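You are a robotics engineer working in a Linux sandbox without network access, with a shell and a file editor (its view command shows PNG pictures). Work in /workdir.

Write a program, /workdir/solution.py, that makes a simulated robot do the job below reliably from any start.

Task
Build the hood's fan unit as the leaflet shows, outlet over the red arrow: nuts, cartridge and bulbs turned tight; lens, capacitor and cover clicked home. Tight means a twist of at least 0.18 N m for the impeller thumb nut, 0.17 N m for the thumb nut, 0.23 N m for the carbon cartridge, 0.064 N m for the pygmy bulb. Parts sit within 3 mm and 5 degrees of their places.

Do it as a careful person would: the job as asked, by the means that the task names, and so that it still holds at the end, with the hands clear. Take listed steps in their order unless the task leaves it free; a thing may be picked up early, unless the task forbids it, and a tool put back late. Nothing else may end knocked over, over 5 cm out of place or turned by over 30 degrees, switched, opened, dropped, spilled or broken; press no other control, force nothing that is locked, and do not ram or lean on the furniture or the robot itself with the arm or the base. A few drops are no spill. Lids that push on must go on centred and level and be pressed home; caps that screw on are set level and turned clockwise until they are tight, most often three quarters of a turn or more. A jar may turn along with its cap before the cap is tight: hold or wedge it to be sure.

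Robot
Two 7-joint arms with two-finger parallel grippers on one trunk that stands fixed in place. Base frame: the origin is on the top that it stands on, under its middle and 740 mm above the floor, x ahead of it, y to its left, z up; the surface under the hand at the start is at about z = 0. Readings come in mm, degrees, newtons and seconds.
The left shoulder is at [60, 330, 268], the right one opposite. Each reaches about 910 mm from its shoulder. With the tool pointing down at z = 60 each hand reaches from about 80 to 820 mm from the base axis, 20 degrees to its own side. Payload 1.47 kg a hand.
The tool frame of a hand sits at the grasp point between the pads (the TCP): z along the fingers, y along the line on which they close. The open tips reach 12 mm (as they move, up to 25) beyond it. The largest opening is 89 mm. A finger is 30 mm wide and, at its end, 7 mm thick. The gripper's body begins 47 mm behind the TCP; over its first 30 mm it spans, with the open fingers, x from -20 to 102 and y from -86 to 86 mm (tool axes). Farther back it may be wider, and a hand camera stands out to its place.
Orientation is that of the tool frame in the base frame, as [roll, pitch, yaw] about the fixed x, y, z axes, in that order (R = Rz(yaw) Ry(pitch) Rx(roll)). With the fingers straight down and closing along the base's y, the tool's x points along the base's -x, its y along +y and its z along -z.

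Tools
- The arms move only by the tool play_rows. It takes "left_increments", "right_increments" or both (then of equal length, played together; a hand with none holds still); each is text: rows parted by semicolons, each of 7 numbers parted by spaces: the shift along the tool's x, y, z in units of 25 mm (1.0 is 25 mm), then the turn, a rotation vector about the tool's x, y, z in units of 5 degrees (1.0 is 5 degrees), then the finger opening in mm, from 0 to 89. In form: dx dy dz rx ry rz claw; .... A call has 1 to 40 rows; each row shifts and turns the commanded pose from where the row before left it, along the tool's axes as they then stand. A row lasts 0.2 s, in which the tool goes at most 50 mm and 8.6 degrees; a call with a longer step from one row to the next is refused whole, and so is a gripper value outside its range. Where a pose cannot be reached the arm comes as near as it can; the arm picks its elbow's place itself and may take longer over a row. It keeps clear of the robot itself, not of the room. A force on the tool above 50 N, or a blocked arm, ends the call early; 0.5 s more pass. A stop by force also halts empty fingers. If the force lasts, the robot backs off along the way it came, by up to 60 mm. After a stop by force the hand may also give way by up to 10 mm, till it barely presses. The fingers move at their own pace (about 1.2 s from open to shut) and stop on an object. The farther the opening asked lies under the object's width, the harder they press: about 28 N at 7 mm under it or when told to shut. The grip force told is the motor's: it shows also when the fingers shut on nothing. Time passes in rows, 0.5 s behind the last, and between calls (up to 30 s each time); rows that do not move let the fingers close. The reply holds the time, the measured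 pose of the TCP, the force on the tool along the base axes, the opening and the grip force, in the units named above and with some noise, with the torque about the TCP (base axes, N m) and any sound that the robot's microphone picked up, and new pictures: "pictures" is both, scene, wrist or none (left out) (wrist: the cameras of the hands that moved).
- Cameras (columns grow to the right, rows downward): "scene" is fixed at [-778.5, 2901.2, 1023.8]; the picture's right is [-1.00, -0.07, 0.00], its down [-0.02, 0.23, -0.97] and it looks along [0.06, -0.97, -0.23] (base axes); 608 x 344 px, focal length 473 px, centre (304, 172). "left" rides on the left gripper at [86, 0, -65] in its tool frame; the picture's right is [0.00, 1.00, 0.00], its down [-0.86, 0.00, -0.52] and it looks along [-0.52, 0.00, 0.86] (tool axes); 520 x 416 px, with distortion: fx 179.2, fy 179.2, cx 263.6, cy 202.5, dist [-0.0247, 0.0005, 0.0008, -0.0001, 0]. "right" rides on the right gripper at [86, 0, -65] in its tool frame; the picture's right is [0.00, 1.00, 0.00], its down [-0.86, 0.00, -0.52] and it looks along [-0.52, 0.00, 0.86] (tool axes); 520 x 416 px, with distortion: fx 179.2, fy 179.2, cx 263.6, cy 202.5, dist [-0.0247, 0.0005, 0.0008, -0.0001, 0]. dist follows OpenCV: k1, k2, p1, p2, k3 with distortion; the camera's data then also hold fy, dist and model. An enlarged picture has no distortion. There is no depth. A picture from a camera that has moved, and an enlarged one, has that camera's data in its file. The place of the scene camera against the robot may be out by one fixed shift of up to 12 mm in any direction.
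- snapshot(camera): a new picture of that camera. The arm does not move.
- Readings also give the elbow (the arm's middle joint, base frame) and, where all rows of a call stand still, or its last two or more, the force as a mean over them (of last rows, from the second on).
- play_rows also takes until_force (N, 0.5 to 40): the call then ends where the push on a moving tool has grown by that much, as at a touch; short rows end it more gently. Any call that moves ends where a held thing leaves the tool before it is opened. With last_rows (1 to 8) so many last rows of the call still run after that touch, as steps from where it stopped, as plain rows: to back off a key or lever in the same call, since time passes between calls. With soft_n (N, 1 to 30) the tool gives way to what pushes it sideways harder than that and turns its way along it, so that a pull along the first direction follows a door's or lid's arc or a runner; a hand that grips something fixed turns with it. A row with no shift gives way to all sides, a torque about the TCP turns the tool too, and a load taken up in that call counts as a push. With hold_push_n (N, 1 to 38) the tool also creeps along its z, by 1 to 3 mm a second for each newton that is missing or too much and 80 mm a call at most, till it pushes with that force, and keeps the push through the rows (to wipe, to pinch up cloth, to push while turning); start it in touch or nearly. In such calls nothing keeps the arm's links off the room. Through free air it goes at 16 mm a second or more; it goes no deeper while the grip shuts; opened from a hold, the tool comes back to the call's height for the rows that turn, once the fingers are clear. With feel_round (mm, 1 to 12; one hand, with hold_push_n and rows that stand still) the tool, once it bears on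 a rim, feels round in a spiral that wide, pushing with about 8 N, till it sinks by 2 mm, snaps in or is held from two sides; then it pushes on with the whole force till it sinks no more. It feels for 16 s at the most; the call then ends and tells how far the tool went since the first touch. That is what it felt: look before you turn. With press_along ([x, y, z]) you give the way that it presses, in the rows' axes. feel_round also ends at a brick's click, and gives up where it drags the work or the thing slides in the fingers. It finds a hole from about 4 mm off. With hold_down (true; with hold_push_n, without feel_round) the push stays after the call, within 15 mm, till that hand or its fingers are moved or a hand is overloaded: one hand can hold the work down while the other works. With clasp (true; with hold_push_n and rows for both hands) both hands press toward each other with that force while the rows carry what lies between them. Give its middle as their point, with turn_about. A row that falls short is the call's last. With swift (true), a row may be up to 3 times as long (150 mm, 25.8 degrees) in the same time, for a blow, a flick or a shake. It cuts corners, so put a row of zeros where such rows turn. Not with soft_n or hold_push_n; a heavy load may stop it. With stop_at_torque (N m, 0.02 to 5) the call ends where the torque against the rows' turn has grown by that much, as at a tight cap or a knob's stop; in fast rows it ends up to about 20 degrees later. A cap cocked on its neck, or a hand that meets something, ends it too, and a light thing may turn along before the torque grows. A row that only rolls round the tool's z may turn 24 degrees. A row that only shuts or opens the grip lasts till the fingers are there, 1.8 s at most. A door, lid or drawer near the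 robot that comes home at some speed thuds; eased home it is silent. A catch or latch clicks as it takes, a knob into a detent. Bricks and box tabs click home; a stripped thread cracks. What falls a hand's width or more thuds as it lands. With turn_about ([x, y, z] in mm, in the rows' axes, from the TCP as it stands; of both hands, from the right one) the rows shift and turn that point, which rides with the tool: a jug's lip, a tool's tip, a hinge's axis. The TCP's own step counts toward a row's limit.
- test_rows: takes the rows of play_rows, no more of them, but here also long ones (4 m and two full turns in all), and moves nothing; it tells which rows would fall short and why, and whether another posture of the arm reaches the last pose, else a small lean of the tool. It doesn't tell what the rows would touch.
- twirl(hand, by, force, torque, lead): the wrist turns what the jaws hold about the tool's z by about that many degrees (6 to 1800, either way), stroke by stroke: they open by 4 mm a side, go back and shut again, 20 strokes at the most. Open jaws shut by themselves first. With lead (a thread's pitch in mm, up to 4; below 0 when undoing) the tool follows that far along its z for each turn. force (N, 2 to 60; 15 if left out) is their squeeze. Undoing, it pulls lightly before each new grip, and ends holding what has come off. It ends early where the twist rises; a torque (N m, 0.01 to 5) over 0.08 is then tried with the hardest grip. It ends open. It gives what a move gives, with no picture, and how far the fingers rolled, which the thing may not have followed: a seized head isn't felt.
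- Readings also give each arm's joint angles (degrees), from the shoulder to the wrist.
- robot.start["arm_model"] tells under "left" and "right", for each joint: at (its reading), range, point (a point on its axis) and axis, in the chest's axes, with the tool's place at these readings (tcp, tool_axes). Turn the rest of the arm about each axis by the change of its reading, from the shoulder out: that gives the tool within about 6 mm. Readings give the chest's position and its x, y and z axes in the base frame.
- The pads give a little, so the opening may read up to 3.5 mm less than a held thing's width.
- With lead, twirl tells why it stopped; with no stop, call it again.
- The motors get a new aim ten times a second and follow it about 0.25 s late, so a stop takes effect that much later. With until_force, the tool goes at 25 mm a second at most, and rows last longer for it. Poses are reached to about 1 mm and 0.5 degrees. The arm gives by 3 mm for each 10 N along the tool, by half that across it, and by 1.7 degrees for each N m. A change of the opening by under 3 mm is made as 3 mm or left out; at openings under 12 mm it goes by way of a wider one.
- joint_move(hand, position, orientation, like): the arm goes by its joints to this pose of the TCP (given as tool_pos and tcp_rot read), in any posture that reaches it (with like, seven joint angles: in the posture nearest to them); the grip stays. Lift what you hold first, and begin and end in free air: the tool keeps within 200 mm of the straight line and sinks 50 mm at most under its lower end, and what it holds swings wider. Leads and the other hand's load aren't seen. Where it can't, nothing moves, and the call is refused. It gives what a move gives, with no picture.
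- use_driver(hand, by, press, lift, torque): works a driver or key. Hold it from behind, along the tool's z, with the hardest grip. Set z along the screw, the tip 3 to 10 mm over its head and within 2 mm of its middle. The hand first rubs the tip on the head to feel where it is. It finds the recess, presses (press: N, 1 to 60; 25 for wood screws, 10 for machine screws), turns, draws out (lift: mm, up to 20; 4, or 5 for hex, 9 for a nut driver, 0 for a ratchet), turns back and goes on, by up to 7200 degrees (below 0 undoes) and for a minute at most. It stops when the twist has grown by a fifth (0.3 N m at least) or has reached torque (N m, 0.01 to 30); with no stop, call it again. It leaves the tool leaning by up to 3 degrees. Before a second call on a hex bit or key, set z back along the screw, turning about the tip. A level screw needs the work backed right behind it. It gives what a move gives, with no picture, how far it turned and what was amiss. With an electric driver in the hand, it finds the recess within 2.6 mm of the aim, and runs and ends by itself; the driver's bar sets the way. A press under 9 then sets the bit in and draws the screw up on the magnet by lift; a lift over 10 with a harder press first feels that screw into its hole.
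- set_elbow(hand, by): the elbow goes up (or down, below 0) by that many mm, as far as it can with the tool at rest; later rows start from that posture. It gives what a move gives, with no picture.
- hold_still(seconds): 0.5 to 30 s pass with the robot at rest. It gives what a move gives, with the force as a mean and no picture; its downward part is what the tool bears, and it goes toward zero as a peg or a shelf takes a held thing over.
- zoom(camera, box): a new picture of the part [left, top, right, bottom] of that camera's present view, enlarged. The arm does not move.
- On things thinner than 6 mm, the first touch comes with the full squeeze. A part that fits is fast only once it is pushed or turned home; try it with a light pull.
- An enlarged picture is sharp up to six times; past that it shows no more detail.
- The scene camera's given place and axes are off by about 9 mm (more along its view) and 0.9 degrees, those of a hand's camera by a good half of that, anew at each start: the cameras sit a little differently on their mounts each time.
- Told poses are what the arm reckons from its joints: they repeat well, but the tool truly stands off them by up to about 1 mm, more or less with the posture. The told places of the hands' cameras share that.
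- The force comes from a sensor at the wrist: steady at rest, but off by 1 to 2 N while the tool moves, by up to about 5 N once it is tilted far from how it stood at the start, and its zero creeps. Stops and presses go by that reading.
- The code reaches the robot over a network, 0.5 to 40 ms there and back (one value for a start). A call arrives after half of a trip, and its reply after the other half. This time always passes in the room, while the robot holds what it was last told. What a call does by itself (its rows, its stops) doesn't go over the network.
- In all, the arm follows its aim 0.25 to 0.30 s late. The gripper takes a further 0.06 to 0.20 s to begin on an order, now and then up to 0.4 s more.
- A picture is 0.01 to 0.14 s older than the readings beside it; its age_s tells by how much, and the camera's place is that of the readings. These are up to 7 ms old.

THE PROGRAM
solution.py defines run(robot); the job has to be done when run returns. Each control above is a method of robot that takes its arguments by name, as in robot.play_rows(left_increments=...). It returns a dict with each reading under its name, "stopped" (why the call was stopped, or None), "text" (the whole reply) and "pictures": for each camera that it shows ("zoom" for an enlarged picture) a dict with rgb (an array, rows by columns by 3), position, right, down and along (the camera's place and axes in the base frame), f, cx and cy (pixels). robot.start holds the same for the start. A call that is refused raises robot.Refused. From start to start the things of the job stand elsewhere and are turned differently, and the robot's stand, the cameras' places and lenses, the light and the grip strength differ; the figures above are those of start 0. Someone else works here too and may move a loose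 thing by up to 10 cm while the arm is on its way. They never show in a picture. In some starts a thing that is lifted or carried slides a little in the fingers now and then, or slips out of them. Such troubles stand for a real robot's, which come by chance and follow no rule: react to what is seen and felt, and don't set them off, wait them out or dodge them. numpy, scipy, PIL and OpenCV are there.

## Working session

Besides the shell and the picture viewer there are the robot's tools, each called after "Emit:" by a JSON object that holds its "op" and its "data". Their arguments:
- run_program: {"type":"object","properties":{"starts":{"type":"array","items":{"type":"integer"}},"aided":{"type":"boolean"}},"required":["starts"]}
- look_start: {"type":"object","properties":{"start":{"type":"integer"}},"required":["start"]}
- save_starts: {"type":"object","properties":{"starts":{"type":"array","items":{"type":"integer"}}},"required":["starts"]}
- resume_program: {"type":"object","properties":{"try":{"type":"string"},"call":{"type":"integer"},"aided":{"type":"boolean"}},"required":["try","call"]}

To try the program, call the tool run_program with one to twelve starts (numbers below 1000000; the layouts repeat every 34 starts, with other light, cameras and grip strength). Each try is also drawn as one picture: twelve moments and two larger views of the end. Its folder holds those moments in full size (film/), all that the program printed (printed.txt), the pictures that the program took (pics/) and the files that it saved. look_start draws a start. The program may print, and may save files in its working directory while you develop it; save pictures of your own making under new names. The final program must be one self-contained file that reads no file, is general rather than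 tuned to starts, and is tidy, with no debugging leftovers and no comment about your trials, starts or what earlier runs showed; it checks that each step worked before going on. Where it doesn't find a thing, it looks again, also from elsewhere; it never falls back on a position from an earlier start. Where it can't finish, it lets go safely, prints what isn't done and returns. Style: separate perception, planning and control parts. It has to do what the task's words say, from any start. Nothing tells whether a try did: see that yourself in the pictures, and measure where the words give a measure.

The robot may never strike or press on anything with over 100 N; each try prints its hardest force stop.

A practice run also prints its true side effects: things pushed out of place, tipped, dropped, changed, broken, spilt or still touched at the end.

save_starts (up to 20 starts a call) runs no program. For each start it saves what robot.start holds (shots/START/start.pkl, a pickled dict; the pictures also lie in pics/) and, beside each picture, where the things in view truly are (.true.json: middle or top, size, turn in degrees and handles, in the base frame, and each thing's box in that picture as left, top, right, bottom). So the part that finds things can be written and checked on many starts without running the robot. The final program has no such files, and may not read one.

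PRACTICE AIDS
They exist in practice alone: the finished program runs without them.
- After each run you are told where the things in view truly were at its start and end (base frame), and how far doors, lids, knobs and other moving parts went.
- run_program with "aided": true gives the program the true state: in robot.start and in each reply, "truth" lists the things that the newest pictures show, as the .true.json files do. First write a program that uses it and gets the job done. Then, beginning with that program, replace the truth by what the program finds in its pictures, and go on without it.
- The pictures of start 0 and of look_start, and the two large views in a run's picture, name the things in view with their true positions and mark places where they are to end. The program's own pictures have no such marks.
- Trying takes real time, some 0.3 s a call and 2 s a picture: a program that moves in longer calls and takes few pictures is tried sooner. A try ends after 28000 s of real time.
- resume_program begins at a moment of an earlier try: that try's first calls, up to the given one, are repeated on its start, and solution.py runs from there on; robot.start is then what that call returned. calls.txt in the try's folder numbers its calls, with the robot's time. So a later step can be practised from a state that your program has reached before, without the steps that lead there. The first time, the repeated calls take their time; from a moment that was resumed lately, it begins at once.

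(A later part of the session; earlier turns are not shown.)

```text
[847 1353] HEARD ['heard: snap']
[847 1353] STOPPED stopped in row 3 (left hand): it sank and bears again, or is held from two sides; the commanded pose is now the measured one
[848 1355] pushed 8 [0.04 0.57 0.76] [ 2.5 -2.9  1.1]
[852 1357] on guide 0 [ 0.36 -0.07 -0.16] 0.83 100
[852 1357] fitted capacitor True True [ 0.36 -0.07 -0.16]
[852 1357] #### SAVED before lens real 2675 cpu 138 mem 366
[855 1365] no glide True
[859 1371] confirm lens [-1.71 -2.36] 0.838 676 0.0
[859 1371] ends lens [np.float32(0.4484234), np.float32(0.5354557)] 0.287
[862 1373] confirm lens [0.11 1.2 ] 0.531 676 0.007
[862 1373] ends lens [np.float32(0.45342302), np.float32(0.5206523)] 0.822
[862 1373] == lens left 12 1.555 1.028 False
[865 1405] no glide True
[869 1415] confirm lens [-1.69  1.67] 0.757 641 0.0
[872 1419] confirm lens [ 0.2 -0.1] 0.633 676 0.0
[874 1423] gripped [ 0.64 -0.43  0.08] 76.1 76 23.4 [ 0.  -0.7 -0.1]
[875 1423] confirm lens [-0.3  -0.42] 0.537 638 0.0
[879 1429] in hand [ 1.31 -0.09  0.39] [-0.38 -0.48 -0.36] 0.926 606
[882 1434] set down 0.385
[885 1437] == lens right 10 3.029 3.062 True
[887 1439] REFUSED joint_move was refused: it found no way there; nothing moved
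[889 1446] no glide True
[889 1446] REFUSED joint_move was refused: it found no way there; nothing moved
[894 1453] confirm lens [ 1.74 -2.99] 0.778 437 0.0
[897 1457] confirm lens [1.19 0.9 ] 0.725 528 0.0
[901 1463] gripped [0.59 0.6  0.84] 50.4 50 24.2 [ 0.4 -0.2  1.2]
[902 1463] confirm lens [ 1.1  -1.64] 0.673 598 0.0
[906 1471] in hand [ 0.   -0.65 -0.23] [ 0.31 -0.11 -0.24] 0.702 600
[907 1471] plate [ 2.66  0.04 -0.49] [ 0.   -0.   -0.07] 0.813 2709
[910 1481] pushed 3 [-0.1  -0.56  7.97] [0.3 0.3 0.5]
[911 1482] pushed 8 [ 0.2  -0.36  7.97] [-0.3  0.   0.9]
[912 1486] STOPPED stopped in row 3 (right hand): it sank and bears again, or is held from two sides; the commanded pose is now the measured one
[913 1487] pushed 8 [ 1.2   1.04 -0.73] [-0.9 -1.   5. ]
[921 1500] HEARD ['heard: snap']
[921 1500] pressed 30.0 [ 0.52  0.44 -0.53] [-0.6 -0.6  1.6] True
[925 1503] on guide 0 [-0.01  0.56 -0.12] 1.064 367
[925 1503] fitted lens True True [-0.01  0.56 -0.12]
The fan unit is built.
[928 1512] END real 2868 cpu 169 mem 366

start 191: the program ran to its end; ended at 1503 s after 951 calls; force stops 0; side effects: none; picture: runs/040_start191/film.png
truly, at the start (base frame, mm): fan plate middle [294.0, 340.0, 60.0], turned -90.0 degrees; rubber grommet middle [84.0, 634.0, 5.0], turned -169.0 degrees; rubber grommet middle [115.0, 208.0, 5.0], turned 89.0 degrees; rubber grommet middle [168.0, 563.0, 5.0], turned -115.0 degrees; fan motor middle [268.0, 585.0, 30.0], turned 10.0 degrees; impeller middle [284.0, 710.0, 18.0], turned 77.0 degrees; fan housing middle [496.0, 706.0, 45.0], turned 154.0 degrees; fan guard middle [242.0, 64.0, 11.0], turned -91.0 degrees; impeller thumb nut middle [18.0, 636.0, 14.0], turned 72.0 degrees; thumb nut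 middle [99.0, 140.0, 9.0], turned -113.0 degrees; thumb nut middle [25.0, 152.0, 9.0], turned 46.0 degrees; carbon cartridge middle [416.0, 77.0, 20.0], turned -88.0 degrees; pygmy bulb middle [463.0, 543.0, 33.0], turned -88.0 degrees; pygmy bulb middle [476.0, 210.0, 13.0], turned 24.0 degrees; lamp lens middle [503.0, -94.0, 25.0], turned 9.0 degrees; capacitor middle [388.0, 529.0, 12.0], turned -114.0 degrees
truly, at the end (base frame, mm): fan plate middle [294.0, 340.0, 60.0], turned -90.0 degrees; rubber grommet middle [304.0, 353.0, 17.0], turned 75.0 degrees; rubber grommet middle [304.0, 417.0, 17.0], turned 20.0 degrees; rubber grommet middle [358.0, 384.0, 17.0], turned -50.0 degrees; fan motor middle [331.0, 385.0, 51.0], turned -91.0 degrees; impeller middle [322.0, 386.0, 78.0], turned -14.0 degrees; fan housing middle [329.0, 384.0, 57.0], turned -90.0 degrees; fan guard middle [323.0, 385.0, 113.0], turned -90.0 degrees; impeller thumb nut middle [322.0, 385.0, 82.0], turned -92.0 degrees; thumb nut middle [322.0, 474.0, 115.0], turned -21.0 degrees; thumb nut middle [322.0, 296.0, 115.0], turned -176.0 degrees; carbon cartridge middle [323.0, 385.0, 126.0], turned 180.0 degrees; pygmy bulb middle [357.0, 228.0, 51.0], turned -45.0 degrees; pygmy bulb middle [287.0, 228.0, 51.0], turned 164.0 degrees; lamp lens middle [322.0, 228.0, 50.0], turned -90.0 degrees; capacitor middle [204.0, 310.0, 38.0], turned -85.0 degrees
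ide 52 [ 0.08 -0.84 58.85] 0.261 577
[870 1392] on guide 56 [ 0.09 -1.05 58.94] 0.303 568
[870 1392] on guide 60 [-0.2  -0.22 60.86] 0.251 564
[870 1392] on guide 64 [-0.54  0.75 63.01] 0.274 550
[870 1392] on guide 68 [ 0.96 -2.09 69.41] 0.352 519
[870 1392] fitted lens False True [ 1.07 -0.23  3.27]
lens: the lens isn't home
[884 1403] plate match [-1.05 -1.52] 0.892 4142
[885 1410] no glide True
[885 1410] REFUSED joint_move was refused: it found no way there; nothing moved
[886 1413] REFUSED joint_move was refused: it found no way there; nothing moved
[894 1428] no glide True
[898 1434] on guide 0 [ 0.07 -1.53  3.32] 0.521 1149
[898 1434] on guide 4 [ 0.17 -1.52  3.51] 0.515 1148
[898 1434] on guide 8 [-0.01 -1.45  4.46] 0.503 1184
[898 1434] on guide 12 [ 0.41  1.14 13.76] 0.352 1185
[898 1434] on guide 16 [ 0.05  0.91 14.84] 0.364 1182
[898 1434] on guide 20 [ 0.43  0.39 16.39] 0.371 1183
[898 1434] on guide 24 [ 0.17  0.32 17.29] 0.314 1183
[898 1434] on guide 28 [-0.38 -0.41 24.7 ] 0.154 1190
[898 1434] on guide 32 [-0.1  -0.78 31.15] 0.246 1207
[898 1434] on guide 36 [-0.23 -0.7  31.43] 0.238 1211
[898 1434] on guide 40 [-0.12  0.4  34.22] 0.171 1215
[898 1434] on guide 44 [ 0.49  0.32 42.11] 0.141 1232
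[898 1434] on guide 48 [-0.57  0.73 46.09] 0.107 1213
[898 1434] on guide 52 [ 0.62  0.   53.6 ] 0.116 1154
[898 1434] on guide 56 [ 0.37  1.23 58.35] 0.11 1089
[898 1434] on guide 60 [ 0.36 -0.51 63.17] 0.152 1045
[898 1434] on guide 64 [ 0.71 -0.89 67.83] 0.225 1019
[898 1434] on guide 68 [ 0.49  0.63 71.29] 0.34 988
[898 1434] fitted lens False True [ 0.07 -1.53  3.32]
[898 1434] == lens right 10 3.247 3.383 True
[901 1444] no glide True
[905 1453] confirm lens [ 7.47 -1.58] 0.59 468 0.0
[908 1457] confirm lens [-0.33  0.47] 0.508 575 0.0
[910 1461] gripped [ 0.32 -0.9   0.53] 50.0 50 22.8 [0.3 1.6 1.9]
[911 1461] confirm lens [-0.2  -0.25] 0.455 522 0.0
[915 1465] in hand [-0.67  0.69 -0.12] [-1.12 -1.31 -1.72] 0.666 609
[916 1465] plate [-0.34 -2.19 -0.52] [-0.   -0.   -0.26] 0.863 2537
[918 1474] pushed 3 [ 0.4  -0.48  7.96] [ 0.6  0.2 -0.7]
[919 1475] pushed 8 [-0.9  -0.28 -0.94] [-2.  -1.9  3.2]
[929 1492] HEARD ['heard: snap']
[929 1492] pressed 30.0 [-0.02  1.04 -0.66] [ -4.3 -11.1  24.6] False
[933 1495] on guide 0 [ 0.21 -0.35 -2.11] 0.75 327
[933 1495] fitted lens True True [ 0.21 -0.35 -2.11]
[935 1496] REFUSED joint_move was refused: it found no way there; nothing moved
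The fan unit is built.
[937 1503] END real 2733 cpu 147 mem 355

start 192: the program ran to its end; ended at 1433 s after 911 calls; force stops 0; side effects: none; picture: runs/040_start192/film.png
truly, at the start (base frame, mm): fan plate middle [344.0, 90.0, 60.0], turned -90.0 degrees; rubber grommet middle [102.0, 71.0, 5.0], turned 76.0 degrees; rubber grommet middle [309.0, 425.0, 5.0], turned 78.0 degrees; fan motor middle [323.0, 329.0, 30.0], turned -6.0 degrees; impeller middle [147.0, 517.0, 18.0], turned 129.0 degrees; fan housing middle [519.0, 469.0, 45.0], turned 72.0 degrees; fan guard middle [231.0, -261.0, 11.0], turned -173.0 degrees; impeller thumb nut middle [234.0, 330.0, 14.0], turned -10.0 degrees; thumb nut middle [155.0, -87.0, 9.0], turned 164.0 degrees; thumb nut middle [571.0, -177.0, 9.0], turned -97.0 degrees; carbon cartridge middle [472.0, -171.0, 20.0], turned -81.0 degrees; pygmy bulb middle [417.0, 314.0, 13.0], turned -177.0 degrees; pygmy bulb middle [527.0, 138.0, 33.0], turned -93.0 degrees; lamp lens middle [607.0, -317.0, 25.0], turned 90.0 degrees; capacitor middle [485.0, -304.0, 12.0], turned 6.0 degrees; terminal cover middle [532.0, 65.0, 11.0], turned -85.0 degrees
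truly, at the end (base frame, mm): fan plate middle [343.0, 91.0, 60.0], turned -90.0 degrees; rubber grommet middle [354.0, 104.0, 17.0], turned 46.0 degrees; rubber grommet middle [407.0, 136.0, 17.0], turned -45.0 degrees; fan motor middle [380.0, 136.0, 51.0], turned -91.0 degrees; impeller middle [371.0, 136.0, 78.0], turned -74.0 degrees; fan housing middle [377.0, 135.0, 57.0], turned -90.0 degrees; fan guard middle [372.0, 135.0, 113.0], turned 90.0 degrees; impeller thumb nut middle [371.0, 136.0, 82.0], turned -51.0 degrees; thumb nut middle [371.0, 225.0, 115.0], turned -175.0 degrees; thumb nut middle [372.0, 47.0, 115.0], turned -21.0 degrees; carbon cartridge middle [372.0, 135.0, 126.0], turned -179.0 degrees; pygmy bulb middle [407.0, -21.0, 51.0], turned 71.0 degrees; pygmy bulb middle [337.0, -21.0, 51.0], turned 61.0 degrees; lamp lens middle [372.0, -21.0, 50.0], turned -90.0 degrees; capacitor middle [253.0, 60.0, 38.0], turned 162.0 degrees; terminal cover middle [253.0, 180.0, 23.0], turned 90.0 degrees
3] ends lens [np.float32(0.48549128), np.float32(0.43122458)] -1.0
[853 1323] == lens right 14 4.145 1.019 False
[856 1349] confirm lens [ 0.32 -1.67] 0.761 655 0.0
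[859 1353] confirm lens [0.03 0.45] 0.667 676 0.0
[861 1356] gripped [0.72 0.47 0.38] 76.0 76 23.3 [ 0.2 -1.3  1.5]
[862 1356] confirm lens [0.01 0.6 ] 0.672 627 0.0
[866 1363] in hand [0.9  0.05 0.05] [ 0.82 -0.84  0.21] 0.843 606
[868 1368] set down 1.066
[871 1370] == lens right 17 3.1 3.068 True
[874 1375] confirm lens [0.92 0.92] 0.647 332 0.0
[876 1378] confirm lens [-0.1  -0.23] 0.668 373 0.0
[878 1382] gripped [-0.    0.36  0.85] 50.2 50 23.4 [-0.1 -1.2  1. ]
[879 1382] confirm lens [ 0.08 -0.27] 0.523 377 0.0
[883 1389] in hand [-0.04 -0.3   0.92] [-0.14 -1.25 -0.63] 0.516 390
[883 1389] in hand [-4.05  0.44  3.41] [-1.93 -0.39 -2.07] 0.772 368
[883 1389] in hand [-6.91  5.86  9.7 ] [ 3.97 -0.53 -1.29] 0.504 389
[883 1389] in hand [-1.89 -5.79 -4.5 ] [-5.55  1.82 -3.63] 0.493 406
[884 1389] plate [0.5  0.37 0.39] [ 0.   -0.    0.07] 0.867 2168
[887 1400] pushed 3 [0.66 0.38 7.89] [ 0.3 -1.   1.2]
[888 1401] pushed 8 [1.06 0.38 7.19] [-0.1 -1.3  0.8]
[889 1406] STOPPED stopped in row 3 (right hand): it sank and bears again, or is held from two sides; the commanded pose is now the measured one
[890 1407] pushed 8 [1.86 0.38 0.89] [-0.2 -1.4  0.7]
[899 1421] HEARD ['heard: snap']
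[899 1421] pressed 30.0 [ 1.    0.86 -0.55] [ 0.4 -1.9  0.3] True
[903 1424] on guide 0 [ 0.71 -0.14 -0.06] 0.67 366
[903 1424] on guide 4 [ 0.73 -0.15  0.07] 0.689 366
[903 1424] on guide 8 [ 0.75 -0.61  6.19] 0.488 557
[903 1424] on guide 12 [ 0.78 -0.1  10.06] 0.477 559
[903 1424] on guide 16 [ 0.78 -0.32 14.23] 0.413 559
[903 1424] on guide 20 [ 0.76  0.13 18.53] 0.369 560
[903 1424] on guide 24 [ 0.71  0.06 24.78] 0.374 564
[903 1424] on guide 28 [ 0.67  0.65 27.08] 0.439 568
[903 1424] on guide 32 [ 0.72  0.91 28.08] 0.405 576
[903 1424] on guide 36 [ 0.65  0.37 34.96] 0.377 590
[903 1424] on guide 40 [ 0.64  0.32 38.36] 0.35 598
[903 1424] on guide 44 [ 0.61  0.05 43.78] 0.318 592
[903 1424] on guide 48 [ 0.53  0.07 47.89] 0.278 586
[903 1424] on guide 52 [ 0.3   0.5  52.58] 0.239 581
[903 1424] on guide 56 [ 0.21  0.59 59.4 ] 0.34 569
[903 1424] on guide 60 [ 0.11  0.48 63.01] 0.33 561
[903 1424] on guide 64 [ 0.11  0.33 68.23] 0.435 549
[903 1424] on guide 68 [ 0.16  0.48 69.02] 0.435 539
[903 1424] fitted lens True True [ 0.71 -0.14 -0.06]
The fan unit is built.
[906 1433] END real 2798 cpu 154 mem 363

start 195: the program ran to its end; ended at 1356 s after 843 calls; force stops 0; side effects: none; picture: runs/040_start195/film.png
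truly, at the start (base frame, mm): fan plate middle [331.0, -15.0, 60.0], turned -88.0 degrees; rubber grommet middle [113.0, -5.0, 5.0], turned 97.0 degrees; rubber grommet middle [344.0, 507.0, 5.0], turned -166.0 degrees; rubber grommet middle [171.0, 312.0, 5.0], turned -18.0 degrees; fan motor middle [277.0, 228.0, 30.0], turned 8.0 degrees; impeller middle [299.0, 364.0, 18.0], turned -90.0 degrees; fan housing middle [573.0, 388.0, 45.0], turned 125.0 degrees; fan guard middle [239.0, -347.0, 11.0], turned -1.0 degrees; impeller thumb nut middle [117.0, 139.0, 14.0], turned 140.0 degrees; thumb nut middle [232.0, -513.0, 9.0], turned -166.0 degrees; thumb nut middle [362.0, -483.0, 9.0], turned 139.0 degrees; carbon cartridge middle [473.0, -251.0, 20.0], turned -86.0 degrees; pygmy bulb middle [446.0, 181.0, 13.0], turned 17.0 degrees; pygmy bulb middle [564.0, 172.0, 13.0], turned -179.0 degrees; lamp lens middle [574.0, -392.0, 25.0], turned 120.0 degrees; capacitor middle [516.0, -117.0, 12.0], turned -80.0 degrees
truly, at the end (base frame, mm): fan plate middle [331.0, -16.0, 60.0], turned -88.0 degrees; rubber grommet middle [394.0, 31.0, 17.0], turned 161.0 degrees; rubber grommet middle [340.0, -1.0, 17.0], turned -43.0 degrees; rubber grommet middle [339.0, 61.0, 17.0], turned -28.0 degrees; fan motor middle [353.0, 38.0, 51.0], turned 30.0 degrees; impeller middle [358.0, 30.0, 78.0], turned -28.0 degrees; fan housing middle [365.0, 30.0, 57.0], turned -88.0 degrees; fan guard middle [357.0, 31.0, 113.0], turned -88.0 degrees; impeller thumb nut middle [358.0, 30.0, 82.0], turned -33.0 degrees; thumb nut middle [361.0, -59.0, 115.0], turned -87.0 degrees; thumb nut middle [355.0, 119.0, 115.0], turned 57.0 degrees; carbon cartridge middle [357.0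, 31.0, 126.0], turned -178.0 degrees; pygmy bulb middle [328.0, -128.0, 51.0], turned 146.0 degrees; pygmy bulb middle [398.0, -126.0, 51.0], turned -180.0 degrees; lamp lens middle [363.0, -127.0, 50.0], turned -88.0 degrees; capacitor middle [242.0, -48.0, 38.0], turned 131.0 degrees
0.31 0.83 1.15] [-0.5 -0.6  0.7]
[804 1304] HEARD ['heard: snap']
[804 1304] pressed 30.0 [ 0.99  0.2  -0.79] [-1.2 -1.3  2. ] True
[808 1307] on guide 0 [-0.85 -0.01 -1.85] 0.434 369
[808 1307] on guide 4 [-0.89  0.15 -1.73] 0.421 367
[808 1307] on guide 8 [-0.74  0.05 -0.49] 0.429 370
[808 1307] on guide 12 [-0.62 -0.34  3.9 ] 0.246 552
[808 1307] on guide 16 [-0.73  0.46 16.02] 0.149 555
[808 1307] on guide 20 [ 0.13 -0.85 20.25] 0.188 561
[808 1307] on guide 24 [ 0.5  -0.41 25.29] 0.228 568
[808 1307] on guide 28 [ 0.68 -0.27 25.82] 0.217 565
[808 1307] on guide 32 [ 0.45  0.34 29.03] 0.213 569
[808 1307] on guide 36 [ 0.41  0.39 31.53] 0.152 580
[808 1307] on guide 40 [ 0.11  0.41 36.75] 0.145 590
[808 1307] on guide 44 [ 0.1  -0.13 44.75] 0.1 600
[808 1307] on guide 48 [ 1.07  0.47 49.08] 0.133 600
[808 1307] on guide 52 [ 1.13  0.35 49.49] 0.13 596
[808 1307] on guide 56 [ 0.19 -0.38 60.85] 0.188 547
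[808 1307] on guide 60 [-0.05 -0.52 64.43] 0.198 533
[808 1307] on guide 64 [-0.29 -0.23 66.75] 0.256 515
[808 1307] on guide 68 [-0.04 -0.6  69.18] 0.271 502
[808 1307] fitted lens True False [-0.17  2.05  1.52]
lens: the lens isn't home
[817 1319] no glide True
[817 1319] REFUSED joint_move was refused: it found no way there; nothing moved
[825 1327] plate match [-0.85  0.86] 0.822 4177
[825 1327] REFUSED joint_move was refused: it found no way there; nothing moved
[827 1336] no glide True
[834 1348] on guide 0 [-0.27 -0.51 -0.47] 0.464 672
[834 1348] on guide 4 [-0.26 -0.5  -0.38] 0.456 672
[834 1348] on guide 8 [-0.46 -0.54  5.29] 0.355 1108
[834 1348] on guide 12 [-0.35 -0.53  5.78] 0.336 1108
[834 1348] on guide 16 [ 0.73 -0.38  7.93] 0.291 1107
[834 1348] on guide 20 [ 1.93 -0.11 19.48] 0.237 1112
[834 1348] on guide 24 [-0.14 -0.2  21.49] 0.221 1114
[834 1348] on guide 28 [ 0.22  0.01 29.47] 0.192 1136
[834 1348] on guide 32 [-0.64  0.22 30.3 ] 0.16 1141
[834 1348] on guide 36 [-0.07  0.62 36.  ] 0.192 1159
[834 1348] on guide 40 [-0.2   0.71 36.97] 0.197 1126
[834 1348] on guide 44 [-0.53  0.72 38.29] 0.151 1094
[834 1348] on guide 48 [ 1.02  0.1  52.47] 0.147 1076
[834 1348] on guide 52 [ 1.29  0.09 54.5 ] 0.163 1066
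[834 1348] on guide 56 [ 0.81  0.37 60.94] 0.179 1045
[834 1348] on guide 60 [ 0.94  0.21 61.81] 0.164 1041
[834 1348] on guide 64 [-0.24  0.15 68.6 ] 0.198 1019
[834 1348] on guide 68 [-0.24 -0.08 72.1 ] 0.22 1006
[834 1348] fitted lens True True [-0.27 -0.51 -0.47]
The fan unit is built.
[837 1356] END real 2590 cpu 141 mem 378

start 196: the program ran to its end; ended at 3307 s after 1786 calls; force stops 0; side effects: none; picture: runs/040_start196/film.png
truly, at the start (base frame, mm): fan plate middle [326.0, 397.0, 60.0], turned -87.0 degrees; rubber grommet middle [151.0, 421.0, 5.0], turned -22.0 degrees; rubber grommet middle [340.0, 733.0, 5.0], turned 21.0 degrees; rubber grommet middle [355.0, 665.0, 5.0], turned 177.0 degrees; fan motor middle [65.0, 654.0, 30.0], turned -24.0 degrees; impeller middle [236.0, 823.0, 18.0], turned -77.0 degrees; fan housing middle [484.0, 704.0, 45.0], turned -91.0 degrees; fan guard middle [304.0, 115.0, 11.0], turned -88.0 degrees; impeller thumb nut middle [226.0, 713.0, 14.0], turned -85.0 degrees; thumb nut middle [236.0, -48.0, 9.0], turned 20.0 degrees; thumb nut middle [411.0, -19.0, 9.0], turned -110.0 degrees; carbon cartridge middle [472.0, 149.0, 20.0], turned -82.0 degrees; pygmy bulb middle [513.0, 394.0, 13.0], turned 79.0 degrees; pygmy bulb middle [329.0, 594.0, 13.0], turned 103.0 degrees; lamp lens middle [62.0, 125.0, 25.0], turned -85.0 degrees; capacitor middle [506.0, 12.0, 12.0], turned 97.0 degrees
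truly, at the end (base frame, mm): fan plate middle [326.0, 397.0, 60.0], turned -87.0 degrees; rubber grommet middle [388.0, 445.0, 17.0], turned -62.0 degrees; rubber grommet middle [335.0, 410.0, 17.0], turned 80.0 degrees; rubber grommet middle [332.0, 474.0, 17.0], turned 13.0 degrees; impeller middle [352.0, 443.0, 78.0], turned -83.0 degrees; fan housing middle [358.0, 443.0, 57.0], turned -87.0 degrees; fan guard middle [350.0, 442.0, 113.0], turned 93.0 degrees; impeller thumb nut middle [351.0, 443.0, 82.0], turned 86.0 degrees; thumb nut middle [356.0, 354.0, 115.0], turned -5.0 degrees; thumb nut middle [346.0, 532.0, 115.0], turned 126.0 degrees; carbon cartridge middle [350.0, 442.0, 126.0], turned 4.0 degrees; pygmy bulb middle [325.0, 284.0, 51.0], turned 137.0 degrees; pygmy bulb middle [395.0, 288.0, 51.0], turned 128.0 degrees; lamp lens middle [368.0, 287.0, 54.0], turned -88.0 degrees; capacitor middle [238.0, 362.0, 38.0], turned -71.0 degrees; terminal cover middle [231.0, 481.0, 23.0], turned 92.0 degrees
0
[1612 2977] examined anew 0.19 [393.44 351.29  85.  ] 90.0 0
[1618 2999] no glide True
[1618 2999] REFUSED joint_move was refused: it found no way there; nothing moved
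[1625 3009] REFUSED joint_move was refused: it found no way there; nothing moved
[1627 3016] no glide True
[1631 3021] examined 3 0.278 [298.62 330.6   54.69] 2.327 5
[1631 3021] examined anew 0.293 [298.57 329.82  54.55] 3.681 5
[1631 3021] examined spun 0.293 [299.63 330.01  54.33] 4.27 3
[1640 3048] examined 3 0.391 [330.84 298.6  117.03] 26.437 5
[1640 3048] examined anew 0.347 [333.34 298.41 117.36] 26.063 5
[1640 3048] examined spun 0.376 [334.31 297.17 119.61] 22.946 3
[1640 3048] confirm leaflet [0.24 0.44] 0.848 389 None
[1640 3048] confirm bulb holder [0.36 0.25] 0.983 1027 0.038
[1640 3048] confirm burner crown [-0.02 -0.18] 0.771 432 0.245
[1640 3048] sighted []
[1640 3048] sighted []
[1640 3048] sighted []
[1676 3099] leads [(0.51, [427.0, 323.0, 80.0], 96, 10), (0.45, [672.0, 194.0, 25.0], 90, 13), (0.4, [368.0, 297.0, 109.0], 25, 29), (0.39, [384.0, 360.0, 162.0], 4, 13)]
[1685 3143] examined 3 0.308 [428.44 347.66  77.  ] 90.0 0
[1685 3143] examined anew 0.32 [429.09 348.69  77.  ] 90.0 0
[1688 3164] examined 1 0.442 [679.64 196.95  25.  ] 90.0 0
[1688 3164] examined anew 0.598 [679.19 190.39  29.52] 74.863 5
[1688 3164] examined spun 0.655 [681.33 190.16  30.25] 74.911 3
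[1688 3164] confirm leaflet [ 1.06 -0.12] 0.636 508 None
[1688 3164] confirm bulb holder [-0.49  0.1 ] 0.979 819 0.034
[1688 3164] confirm burner crown [ 0.12 -0.04] 0.696 401 0.186
[1688 3164] confirm lens [ 2.73 -3.35] 0.336 480 0.347
[1688 3164] sighted []
[1688 3164] sighted []
[1688 3164] sighted []
lens: the lens wasn't found
[1706 3179] leads [(0.47, [328.0, 333.0, 50.0], 0, 29), (0.31, [376.0, 301.0, 109.0], 25, 28)]
[1712 3217] no glide True
[1712 3217] REFUSED joint_move was refused: it found no way there; nothing moved
[1720 3229] examined 3 0.372 [322.06 333.7   50.  ] 0.0 0
[1720 3229] examined anew 0.371 [318.35 334.75  50.  ] 0.0 0
[1722 3252] REFUSED joint_move was refused: it found no way there; nothing moved
[1724 3259] no glide True
[1734 3269] examined 3 0.338 [370.96 299.65 108.81] 25.0 0
[1734 3269] examined anew 0.369 [369.68 299.57 120.58] 19.696 5
[1734 3269] examined spun 0.349 [370.01 297.05 126.4 ] 16.672 3
[1734 3269] confirm bulb holder [ 0.22 -0.33] 0.986 1111 0.02
[1734 3269] sighted []
[1734 3269] sighted []
[1734 3269] sighted []
[1751 3307] END real 5772 cpu 1645 mem 435

start 197: the program ran to its end; ended at 1281 s after 834 calls; force stops 0; side effects: none; picture: runs/040_start197/film.png
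truly, at the start (base frame, mm): fan plate middle [337.0, 395.0, 60.0], turned -87.0 degrees; rubber grommet middle [130.0, 607.0, 5.0], turned -46.0 degrees; rubber grommet middle [316.0, 911.0, 5.0], turned -73.0 degrees; rubber grommet middle [117.0, 550.0, 5.0], turned 104.0 degrees; fan motor middle [282.0, 621.0, 30.0], turned -63.0 degrees; impeller middle [162.0, 763.0, 18.0], turned -82.0 degrees; fan housing middle [453.0, 736.0, 45.0], turned -93.0 degrees; fan guard middle [213.0, 73.0, 11.0], turned -168.0 degrees; impeller thumb nut middle [307.0, 753.0, 14.0], turned -83.0 degrees; thumb nut middle [164.0, 220.0, 9.0], turned 159.0 degrees; thumb nut middle [138.0, -91.0, 9.0], turned 23.0 degrees; carbon cartridge middle [438.0, 100.0, 20.0], turned 127.0 degrees; pygmy bulb middle [516.0, 522.0, 33.0], turned -81.0 degrees; pygmy bulb middle [597.0, 643.0, 13.0], turned 14.0 degrees; lamp lens middle [442.0, -49.0, 25.0], turned 97.0 degrees; capacitor middle [521.0, 277.0, 12.0], turned 68.0 degrees
truly, at the end (base frame, mm): fan plate middle [337.0, 395.0, 60.0], turned -87.0 degrees; rubber grommet middle [344.0, 473.0, 17.0], turned -37.0 degrees; rubber grommet middle [346.0, 409.0, 17.0], turned -176.0 degrees; rubber grommet middle [400.0, 443.0, 17.0], turned 140.0 degrees; fan motor middle [358.0, 449.0, 51.0], turned 31.0 degrees; impeller middle [363.0, 441.0, 78.0], turned -90.0 degrees; fan housing middle [370.0, 443.0, 57.0], turned -87.0 degrees; fan guard middle [363.0, 443.0, 113.0], turned 93.0 degrees; impeller thumb nut middle [363.0, 442.0, 82.0], turned 160.0 degrees; thumb nut middle [359.0, 531.0, 115.0], turned -169.0 degrees; thumb nut middle [367.0, 353.0, 115.0], turned 75.0 degrees; carbon cartridge middle [363.0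, 443.0, 126.0], turned -176.0 degrees; pygmy bulb middle [336.0, 283.0, 51.0], turned -27.0 degrees; pygmy bulb middle [405.0, 286.0, 51.0], turned 95.0 degrees; lamp lens middle [370.0, 285.0, 50.0], turned 93.0 degrees; capacitor middle [249.0, 361.0, 38.0], turned -68.0 degrees
 before capacitor real 2284 cpu 104 mem 350
[730 1107] confirm capacitor [-0.45 -1.08] 0.692 146 0.0
[730 1107] ends capacitor [np.float32(1.2679856), np.float32(1.4624004)] 1.0
[730 1107] == capacitor left 5 5.625 2.538 True
[733 1110] confirm capacitor [0.02 0.32] 0.861 108 0.009
[736 1115] confirm capacitor [0.09 0.1 ] 0.87 108 0.009
[738 1119] gripped [ 0.02 -0.34  2.84] 24.8 24.8 27.1 [-0.2 -0.5  0.3]
[739 1119] confirm capacitor [ 0.56 -0.68] 0.873 71 0.0
[743 1126] in hand [-0.09 -0.13 -0.49] [-0.22  0.65  0.58] 0.94 84
[744 1126] plate [-0.04 -0.94  0.46] [ 0.   -0.    0.37] 0.831 1005
[747 1131] pushed 3 [ 0.11 -0.48  1.93] [0.2 0.5 1.4]
[757 1145] HEARD ['heard: snap']
[757 1145] pressed 30.0 [0.7  0.44 0.01] [ 0.4 -1.3  1.7] True
[761 1148] on guide 0 [ 0.26  0.13 -0.18] 0.879 99
[761 1148] fitted capacitor True True [ 0.26  0.13 -0.18]
[761 1148] #### SAVED before lens real 2349 cpu 108 mem 350
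[764 1154] no glide True
[768 1161] confirm lens [-2.06  0.24] 0.72 676 0.007
[768 1161] ends lens [np.float32(0.3863678), np.float32(0.50157833)] 0.065
[771 1168] no glide True
[775 1174] confirm lens [ 2.41 -0.56] 0.83 676 0.0
[775 1174] ends lens [np.float32(0.40266752), np.float32(0.5270128)] 0.244
[778 1177] confirm lens [ 0.04 -0.34] 0.726 648 0.0
[778 1177] ends lens [np.float32(0.4329915), np.float32(0.56971884)] 0.579
[778 1177] == lens left 12 1.043 1.079 False
[781 1204] confirm lens [0.1  0.39] 0.585 650 0.0
[784 1208] confirm lens [-0.13 -0.05] 0.576 676 0.0
[786 1211] gripped [-0.24 -0.56  0.58] 76.0 76 23.4 [-0.3  0.   0.3]
[787 1211] confirm lens [-0.22 -0.22] 0.546 606 0.0
[791 1218] in hand [ 1.22 -0.78 -0.35] [ 0.02 -0.93 -0.17] 0.684 606
[793 1222] set down 1.334
[796 1225] == lens left 17 3.089 3.045 True
[799 1230] confirm lens [-0.51 -0.27] 0.667 332 0.0
[802 1234] confirm lens [0.09 0.01] 0.625 369 0.0
[804 1237] gripped [ 0.07 -0.62 -0.25] 49.9 50 23.5 [-0.4 -0.1  0.5]
[805 1237] confirm lens [-0.24 -0.18] 0.528 376 0.0
[809 1246] in hand [ 0.56 -0.05  0.22] [-0.77  0.21 -1.23] 0.692 368
[810 1246] plate [-0.02 -0.26 -0.07] [-0.    0.   -0.21] 0.793 2187
[813 1256] pushed 3 [-0.67  0.06  6.41] [-0.8 -1.1  0. ]
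[814 1257] pushed 8 [-0.37 -0.44  1.31] [-2.  -1.9  1. ]
[824 1273] HEARD ['heard: snap']
[824 1273] pressed 30.0 [ 1.08  0.61 -0.59] [-1.8 -0.6  2.1] True
[828 1276] on guide 0 [-0.42  0.16 -0.42] 0.939 423
[828 1276] fitted lens True True [-0.42  0.16 -0.42]
The fan unit is built.
[831 1281] END real 2528 cpu 135 mem 350

start 198: the program ran to its end; ended at 1200 s after 797 calls; force stops 0; side effects: none; picture: runs/040_start198/film.png
truly, at the start (base frame, mm): fan plate middle [324.0, -119.0, 60.0], turned -92.0 degrees; rubber grommet middle [400.0, 84.0, 5.0], turned -104.0 degrees; rubber grommet middle [397.0, 217.0, 5.0], turned 135.0 degrees; rubber grommet middle [398.0, 267.0, 5.0], turned -64.0 degrees; fan motor middle [112.0, 126.0, 30.0], turned -168.0 degrees; impeller middle [279.0, 255.0, 18.0], turned -90.0 degrees; fan housing middle [573.0, 271.0, 45.0], turned -162.0 degrees; fan guard middle [231.0, -410.0, 11.0], turned -95.0 degrees; impeller thumb nut middle [285.0, 150.0, 14.0], turned 146.0 degrees; thumb nut middle [240.0, -613.0, 9.0], turned 136.0 degrees; thumb nut middle [545.0, -528.0, 9.0], turned 101.0 degrees; carbon cartridge middle [489.0, -354.0, 20.0], turned -90.0 degrees; pygmy bulb middle [542.0, 99.0, 13.0], turned -91.0 degrees; pygmy bulb middle [346.0, 115.0, 13.0], turned -113.0 degrees; lamp lens middle [642.0, -438.0, 25.0], turned 75.0 degrees; capacitor middle [507.0, -234.0, 12.0], turned -4.0 degrees
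truly, at the end (base frame, mm): fan plate middle [323.0, -119.0, 60.0], turned -92.0 degrees; rubber grommet middle [389.0, -76.0, 17.0], turned -135.0 degrees; rubber grommet middle [336.0, -42.0, 17.0], turned 100.0 degrees; rubber grommet middle [333.0, -105.0, 17.0], turned -33.0 degrees; fan motor middle [362.0, -75.0, 51.0], turned -93.0 degrees; impeller middle [353.0, -75.0, 78.0], turned 79.0 degrees; fan housing middle [359.0, -76.0, 57.0], turned -91.0 degrees; fan guard middle [352.0, -75.0, 113.0], turned 88.0 degrees; impeller thumb nut middle [352.0, -75.0, 82.0], turned -51.0 degrees; thumb nut middle [350.0, -164.0, 115.0], turned 64.0 degrees; thumb nut middle [355.0, 14.0, 115.0], turned 141.0 degrees; carbon cartridge middle [352.0, -75.0, 126.0], turned 178.0 degrees; pygmy bulb middle [383.0, -233.0, 51.0], turned 30.0 degrees; pygmy bulb middle [313.0, -231.0, 51.0], turned 134.0 degrees; lamp lens middle [348.0, -232.0, 50.0], turned -92.0 degrees; capacitor middle [233.0, -146.0, 38.0], turned 120.0 degrees
4] confirm capacitor [1.08 0.67] 0.726 95 0.01
[693 1040] in hand [-0.12 -0.31  0.32] [0.45 0.15 0.27] 0.632 95
[693 1040] in hand [-0.57 -0.26  1.44] [ 0.4  -2.22  0.76] 0.737 95
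[696 1045] set down -0.66
[699 1048] == capacitor right 6 1.15 1.836 True
[700 1048] test_rows (row 12: the arm is stretched; short by 1.0 mm and 7.0 degrees; another posture of the arm reaches the last pose)
[700 1048] no glide False
[706 1056] confirm capacitor [-0.89  3.62] 0.822 146 0.087
[708 1060] confirm capacitor [-2.31  1.53] 0.75 144 0.052
[711 1064] gripped [-0.    0.18  0.11] 24.8 24.8 26.4 [0.4 0.1 0.8]
[712 1064] confirm capacitor [0.36 1.25] 0.77 61 0.062
[716 1071] in hand [ 0.8  -0.13 -0.64] [-0.12 -1.28 -0.7 ] 0.787 61
[717 1071] plate [ 0.04 -0.1  -0.67] [-0.   -0.    0.12] 0.892 1332
[719 1076] pushed 3 [ 0.2   0.28 -1.48] [ 1.2 -0.2  2. ]
[723 1078] test_rows (row 8: joint 4 at its end (1 is at the shoulder); short by 0.0 mm and 3.0 degrees; another posture of the arm reaches the last pose)
[723 1078] no glide False
[731 1095] HEARD ['heard: snap']
[731 1095] pressed 30.0 [0.4  0.32 1.48] [0.8 0.  1.4] True
[735 1097] on guide 0 [-0.3   0.14  1.07] 0.98 101
[735 1097] fitted capacitor True True [-0.3   0.14  1.07]
[735 1097] #### SAVED before lens real 2200 cpu 98 mem 369
[739 1108] confirm lens [-0.11  3.03] 1.073 676 0.007
[739 1108] ends lens [np.float32(0.46543598), np.float32(0.43485332)] -1.0
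[739 1108] == lens right 14 3.428 1.029 False
[742 1128] confirm lens [-1.41 -2.88] 0.758 656 0.0
[745 1132] confirm lens [-0.25  0.5 ] 0.613 676 0.0
[747 1135] gripped [ 0.07 -0.19  0.68] 76.0 76 22.6 [ 1.1 -0.1  2.2]
[748 1135] confirm lens [-0.    0.51] 0.747 637 0.007
[752 1141] in hand [-0.67  0.35  0.75] [0.69 0.21 0.22] 1.007 609
[756 1147] set down 2.214
[759 1149] == lens right 17 3.104 3.018 True
[762 1154] confirm lens [0.11 0.28] 0.675 332 0.0
[764 1157] confirm lens [ 0.28 -0.55] 0.765 354 0.0
[769 1164] gripped [0.07 0.03 0.05] 50.0 50 22.5 [0.8 0.4 0.8]
[770 1164] confirm lens [-0.32  0.4 ] 0.702 363 0.0
[774 1170] in hand [-1.1   0.04 -0.27] [-0.18  0.08 -0.22] 0.772 366
[775 1170] plate [-0.61 -0.48  0.07] [ 0.    0.   -0.37] 0.9 2150
[778 1180] pushed 3 [-0.05 -0.45  1.6 ] [0.3 0.2 1.1]
[786 1192] HEARD ['heard: snap']
[786 1192] pressed 30.0 [0.67 0.44 0.1 ] [ 0.1 -0.8  2.2] True
[790 1194] on guide 0 [ 0.21  0.45 -0.39] 1.124 338
[790 1194] fitted lens True True [ 0.21  0.45 -0.39]
The fan unit is built.
[793 1200] END real 2325 cpu 118 mem 369

start 199: the program ran to its end; ended at 1781 s after 1094 calls; force stops 0; side effects: none; picture: runs/040_start199/film.png
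truly, at the start (base frame, mm): fan plate middle [254.0, -219.0, 60.0], turned -93.0 degrees; rubber grommet middle [459.0, 240.0, 5.0], turned -54.0 degrees; rubber grommet middle [230.0, 111.0, 5.0], turned -90.0 degrees; rubber grommet middle [241.0, 8.0, 5.0], turned 22.0 degrees; fan motor middle [325.0, -1.0, 30.0], turned -96.0 degrees; impeller middle [253.0, 235.0, 18.0], turned 35.0 degrees; fan housing middle [474.0, 75.0, 45.0], turned -90.0 degrees; fan guard middle [206.0, -495.0, 11.0], turned -3.0 degrees; impeller thumb nut middle [596.0, 38.0, 14.0], turned 34.0 degrees; thumb nut middle [500.0, -463.0, 9.0], turned 22.0 degrees; thumb nut middle [302.0, -635.0, 9.0], turned -64.0 degrees; carbon cartridge middle [582.0, -593.0, 20.0], turned -122.0 degrees; pygmy bulb middle [459.0, -72.0, 13.0], turned -32.0 degrees; pygmy bulb middle [450.0, -256.0, 13.0], turned 88.0 degrees; lamp lens middle [108.0, -656.0, 25.0], turned -92.0 degrees; capacitor middle [513.0, -361.0, 12.0], turned -55.0 degrees
truly, at the end (base frame, mm): fan plate middle [255.0, -219.0, 60.0], turned -93.0 degrees; rubber grommet middle [265.0, -206.0, 17.0], turned -173.0 degrees; rubber grommet middle [268.0, -143.0, 17.0], turned 175.0 degrees; rubber grommet middle [321.0, -178.0, 17.0], turned 160.0 degrees; fan motor middle [280.0, -183.0, 51.0], turned 145.0 degrees; impeller middle [285.0, -176.0, 78.0], turned 56.0 degrees; fan housing middle [291.0, -177.0, 57.0], turned -93.0 degrees; fan guard middle [284.0, -176.0, 113.0], turned 87.0 degrees; impeller thumb nut middle [285.0, -176.0, 82.0], turned -24.0 degrees; thumb nut middle [290.0, -87.0, 115.0], turned 48.0 degrees; thumb nut middle [280.0, -264.0, 115.0], turned -176.0 degrees; carbon cartridge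 middle [284.0, -176.0, 126.0], turned -4.0 degrees; pygmy bulb middle [241.0, -330.0, 51.0], turned 162.0 degrees; pygmy bulb middle [311.0, -334.0, 51.0], turned 154.0 degrees; lamp lens middle [276.0, -332.0, 50.0], turned -94.0 degrees; capacitor middle [163.0, -244.0, 38.0], turned -114.0 degrees
1
[970 1593] confirm capacitor [-0.84  0.83] 0.881 143 0.043
[973 1598] gripped [ 0.08  0.41 -0.49] 24.8 24.8 27.5 [-2.1  0.2  1.9]
[974 1598] confirm capacitor [0.07 0.22] 0.825 63 0.0
[978 1603] in hand [ 0.46 -0.04 -0.24] [ 0.11 -0.43  0.04] 0.968 62
[980 1608] set down -1.813
[983 1610] == capacitor left 1 0.002 5.685 True
[986 1622] no glide True
[990 1630] confirm capacitor [ 0.44 -0.93] 0.91 144 0.0
[994 1635] confirm capacitor [0.3  0.61] 0.861 144 0.0
[998 1641] gripped [ 0.07 -0.48 -0.29] 24.8 24.8 27.1 [-0.7 -0.1 -0.7]
[999 1641] confirm capacitor [0.51 0.75] 0.8 85 0.0
[1003 1650] in hand [ 0.13  0.17 -0.18] [-0.51  0.13 -0.02] 0.736 91
[1004 1650] plate [-0.29 -0.04 -0.06] [ 0.   -0.    0.08] 0.878 958
[1006 1654] pushed 3 [-0.01 -0.32  5.3 ] [-1.4 -0.7 -1.5]
[1007 1655] pushed 8 [-0.11 -1.02  1.5 ] [-2.7  0.9  5.3]
[1015 1666] HEARD ['heard: snap']
[1015 1666] pressed 30.0 [ 0.61 -0.52  1.04] [-0.4 -0.3  0.6] True
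[1019 1669] on guide 0 [-0.36  0.57  1.28] 0.99 101
[1019 1669] fitted capacitor True True [-0.36  0.57  1.28]
[1019 1669] #### SAVED before lens real 2967 cpu 227 mem 363
[1021 1671] REFUSED joint_move was refused: it found no way there; nothing moved
[1026 1683] confirm lens [-0.55 -0.14] 0.89 676 0.013
[1026 1683] ends lens [np.float32(0.35571527), np.float32(0.54220486)] 0.956
[1026 1683] == lens right 14 1.117 1.027 False
[1029 1705] confirm lens [ 0.9  -0.33] 0.812 662 0.007
[1032 1709] confirm lens [-0.21  0.19] 0.775 676 0.0
[1034 1713] gripped [ 0.24 -0.07 -0.02] 76.0 76 23.3 [-2.4  0.6  1.9]
[1035 1713] confirm lens [-0.47 -0.16] 0.712 605 0.0
[1039 1722] in hand [-0.19  0.03 -1.38] [ 0.61 -1.14  0.17] 1.007 605
[1041 1725] set down 1.007
[1044 1728] == lens right 23 3.071 3.02 True
[1047 1733] confirm lens [ 0.58 -0.2 ] 0.748 360 0.0
[1050 1737] confirm lens [ 0.12 -0.36] 0.664 428 0.0
[1052 1740] gripped [-0.2  -0.49 -0.32] 50.0 50 23.7 [-2.1  0.5  1.4]
[1053 1740] confirm lens [-0.51 -0.24] 0.521 425 0.0
[1057 1747] in hand [-0.97  0.11  0.3 ] [-0.77 -0.09  0.21] 0.839 421
[1058 1747] plate [-1.85  0.43  0.28] [-0.    0.   -0.19] 0.879 1717
[1062 1757] pushed 3 [-0.44 -1.47  7.75] [-2.   1.3  0.6]
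[1063 1759] pushed 8 [ 0.76 -1.17  2.25] [-1.8  1.8  2.8]
[1072 1773] HEARD ['heard: snap']
[1072 1773] pressed 30.0 [0.64 0.47 0.39] [-2.7  1.2  2.6] True
[1076 1776] on guide 0 [ 0.65  0.22 -0.93] 1.115 336
[1076 1776] fitted lens True True [ 0.65  0.22 -0.93]
The fan unit is built.
[1079 1781] END real 3103 cpu 250 mem 363
```

```bash
cd /workdir; ls; wc -l src/*; cat dev/devsolution.py; cat dev/falls.sh
```

```text
dev
pics
runs
shots
solution.py
src
start0
v
   266 src/a_geometry.py
   310 src/b_parts.py
   604 src/c_perception.py
   105 src/d_kinematics.py
   346 src/e_planning.py
   180 src/f_control.py
   642 src/h_job.py
  2453 total
import sys
sys.path.insert(0,'/workdir/dev')
from dbg import *
def run(robot):
    keep_falls(); full(robot)
#!/bin/bash
# summary of drops and recoveries
for d in "$@"; do echo "--- $d"; grep -E "DROPPED|TRUTH|leads|examined|SKIPPED|\] == |fitted|^[a-zA-Z]" runs/$d/printed.txt | grep -v "dropped on purpose" | cut -c1-${W:-175}; done
```

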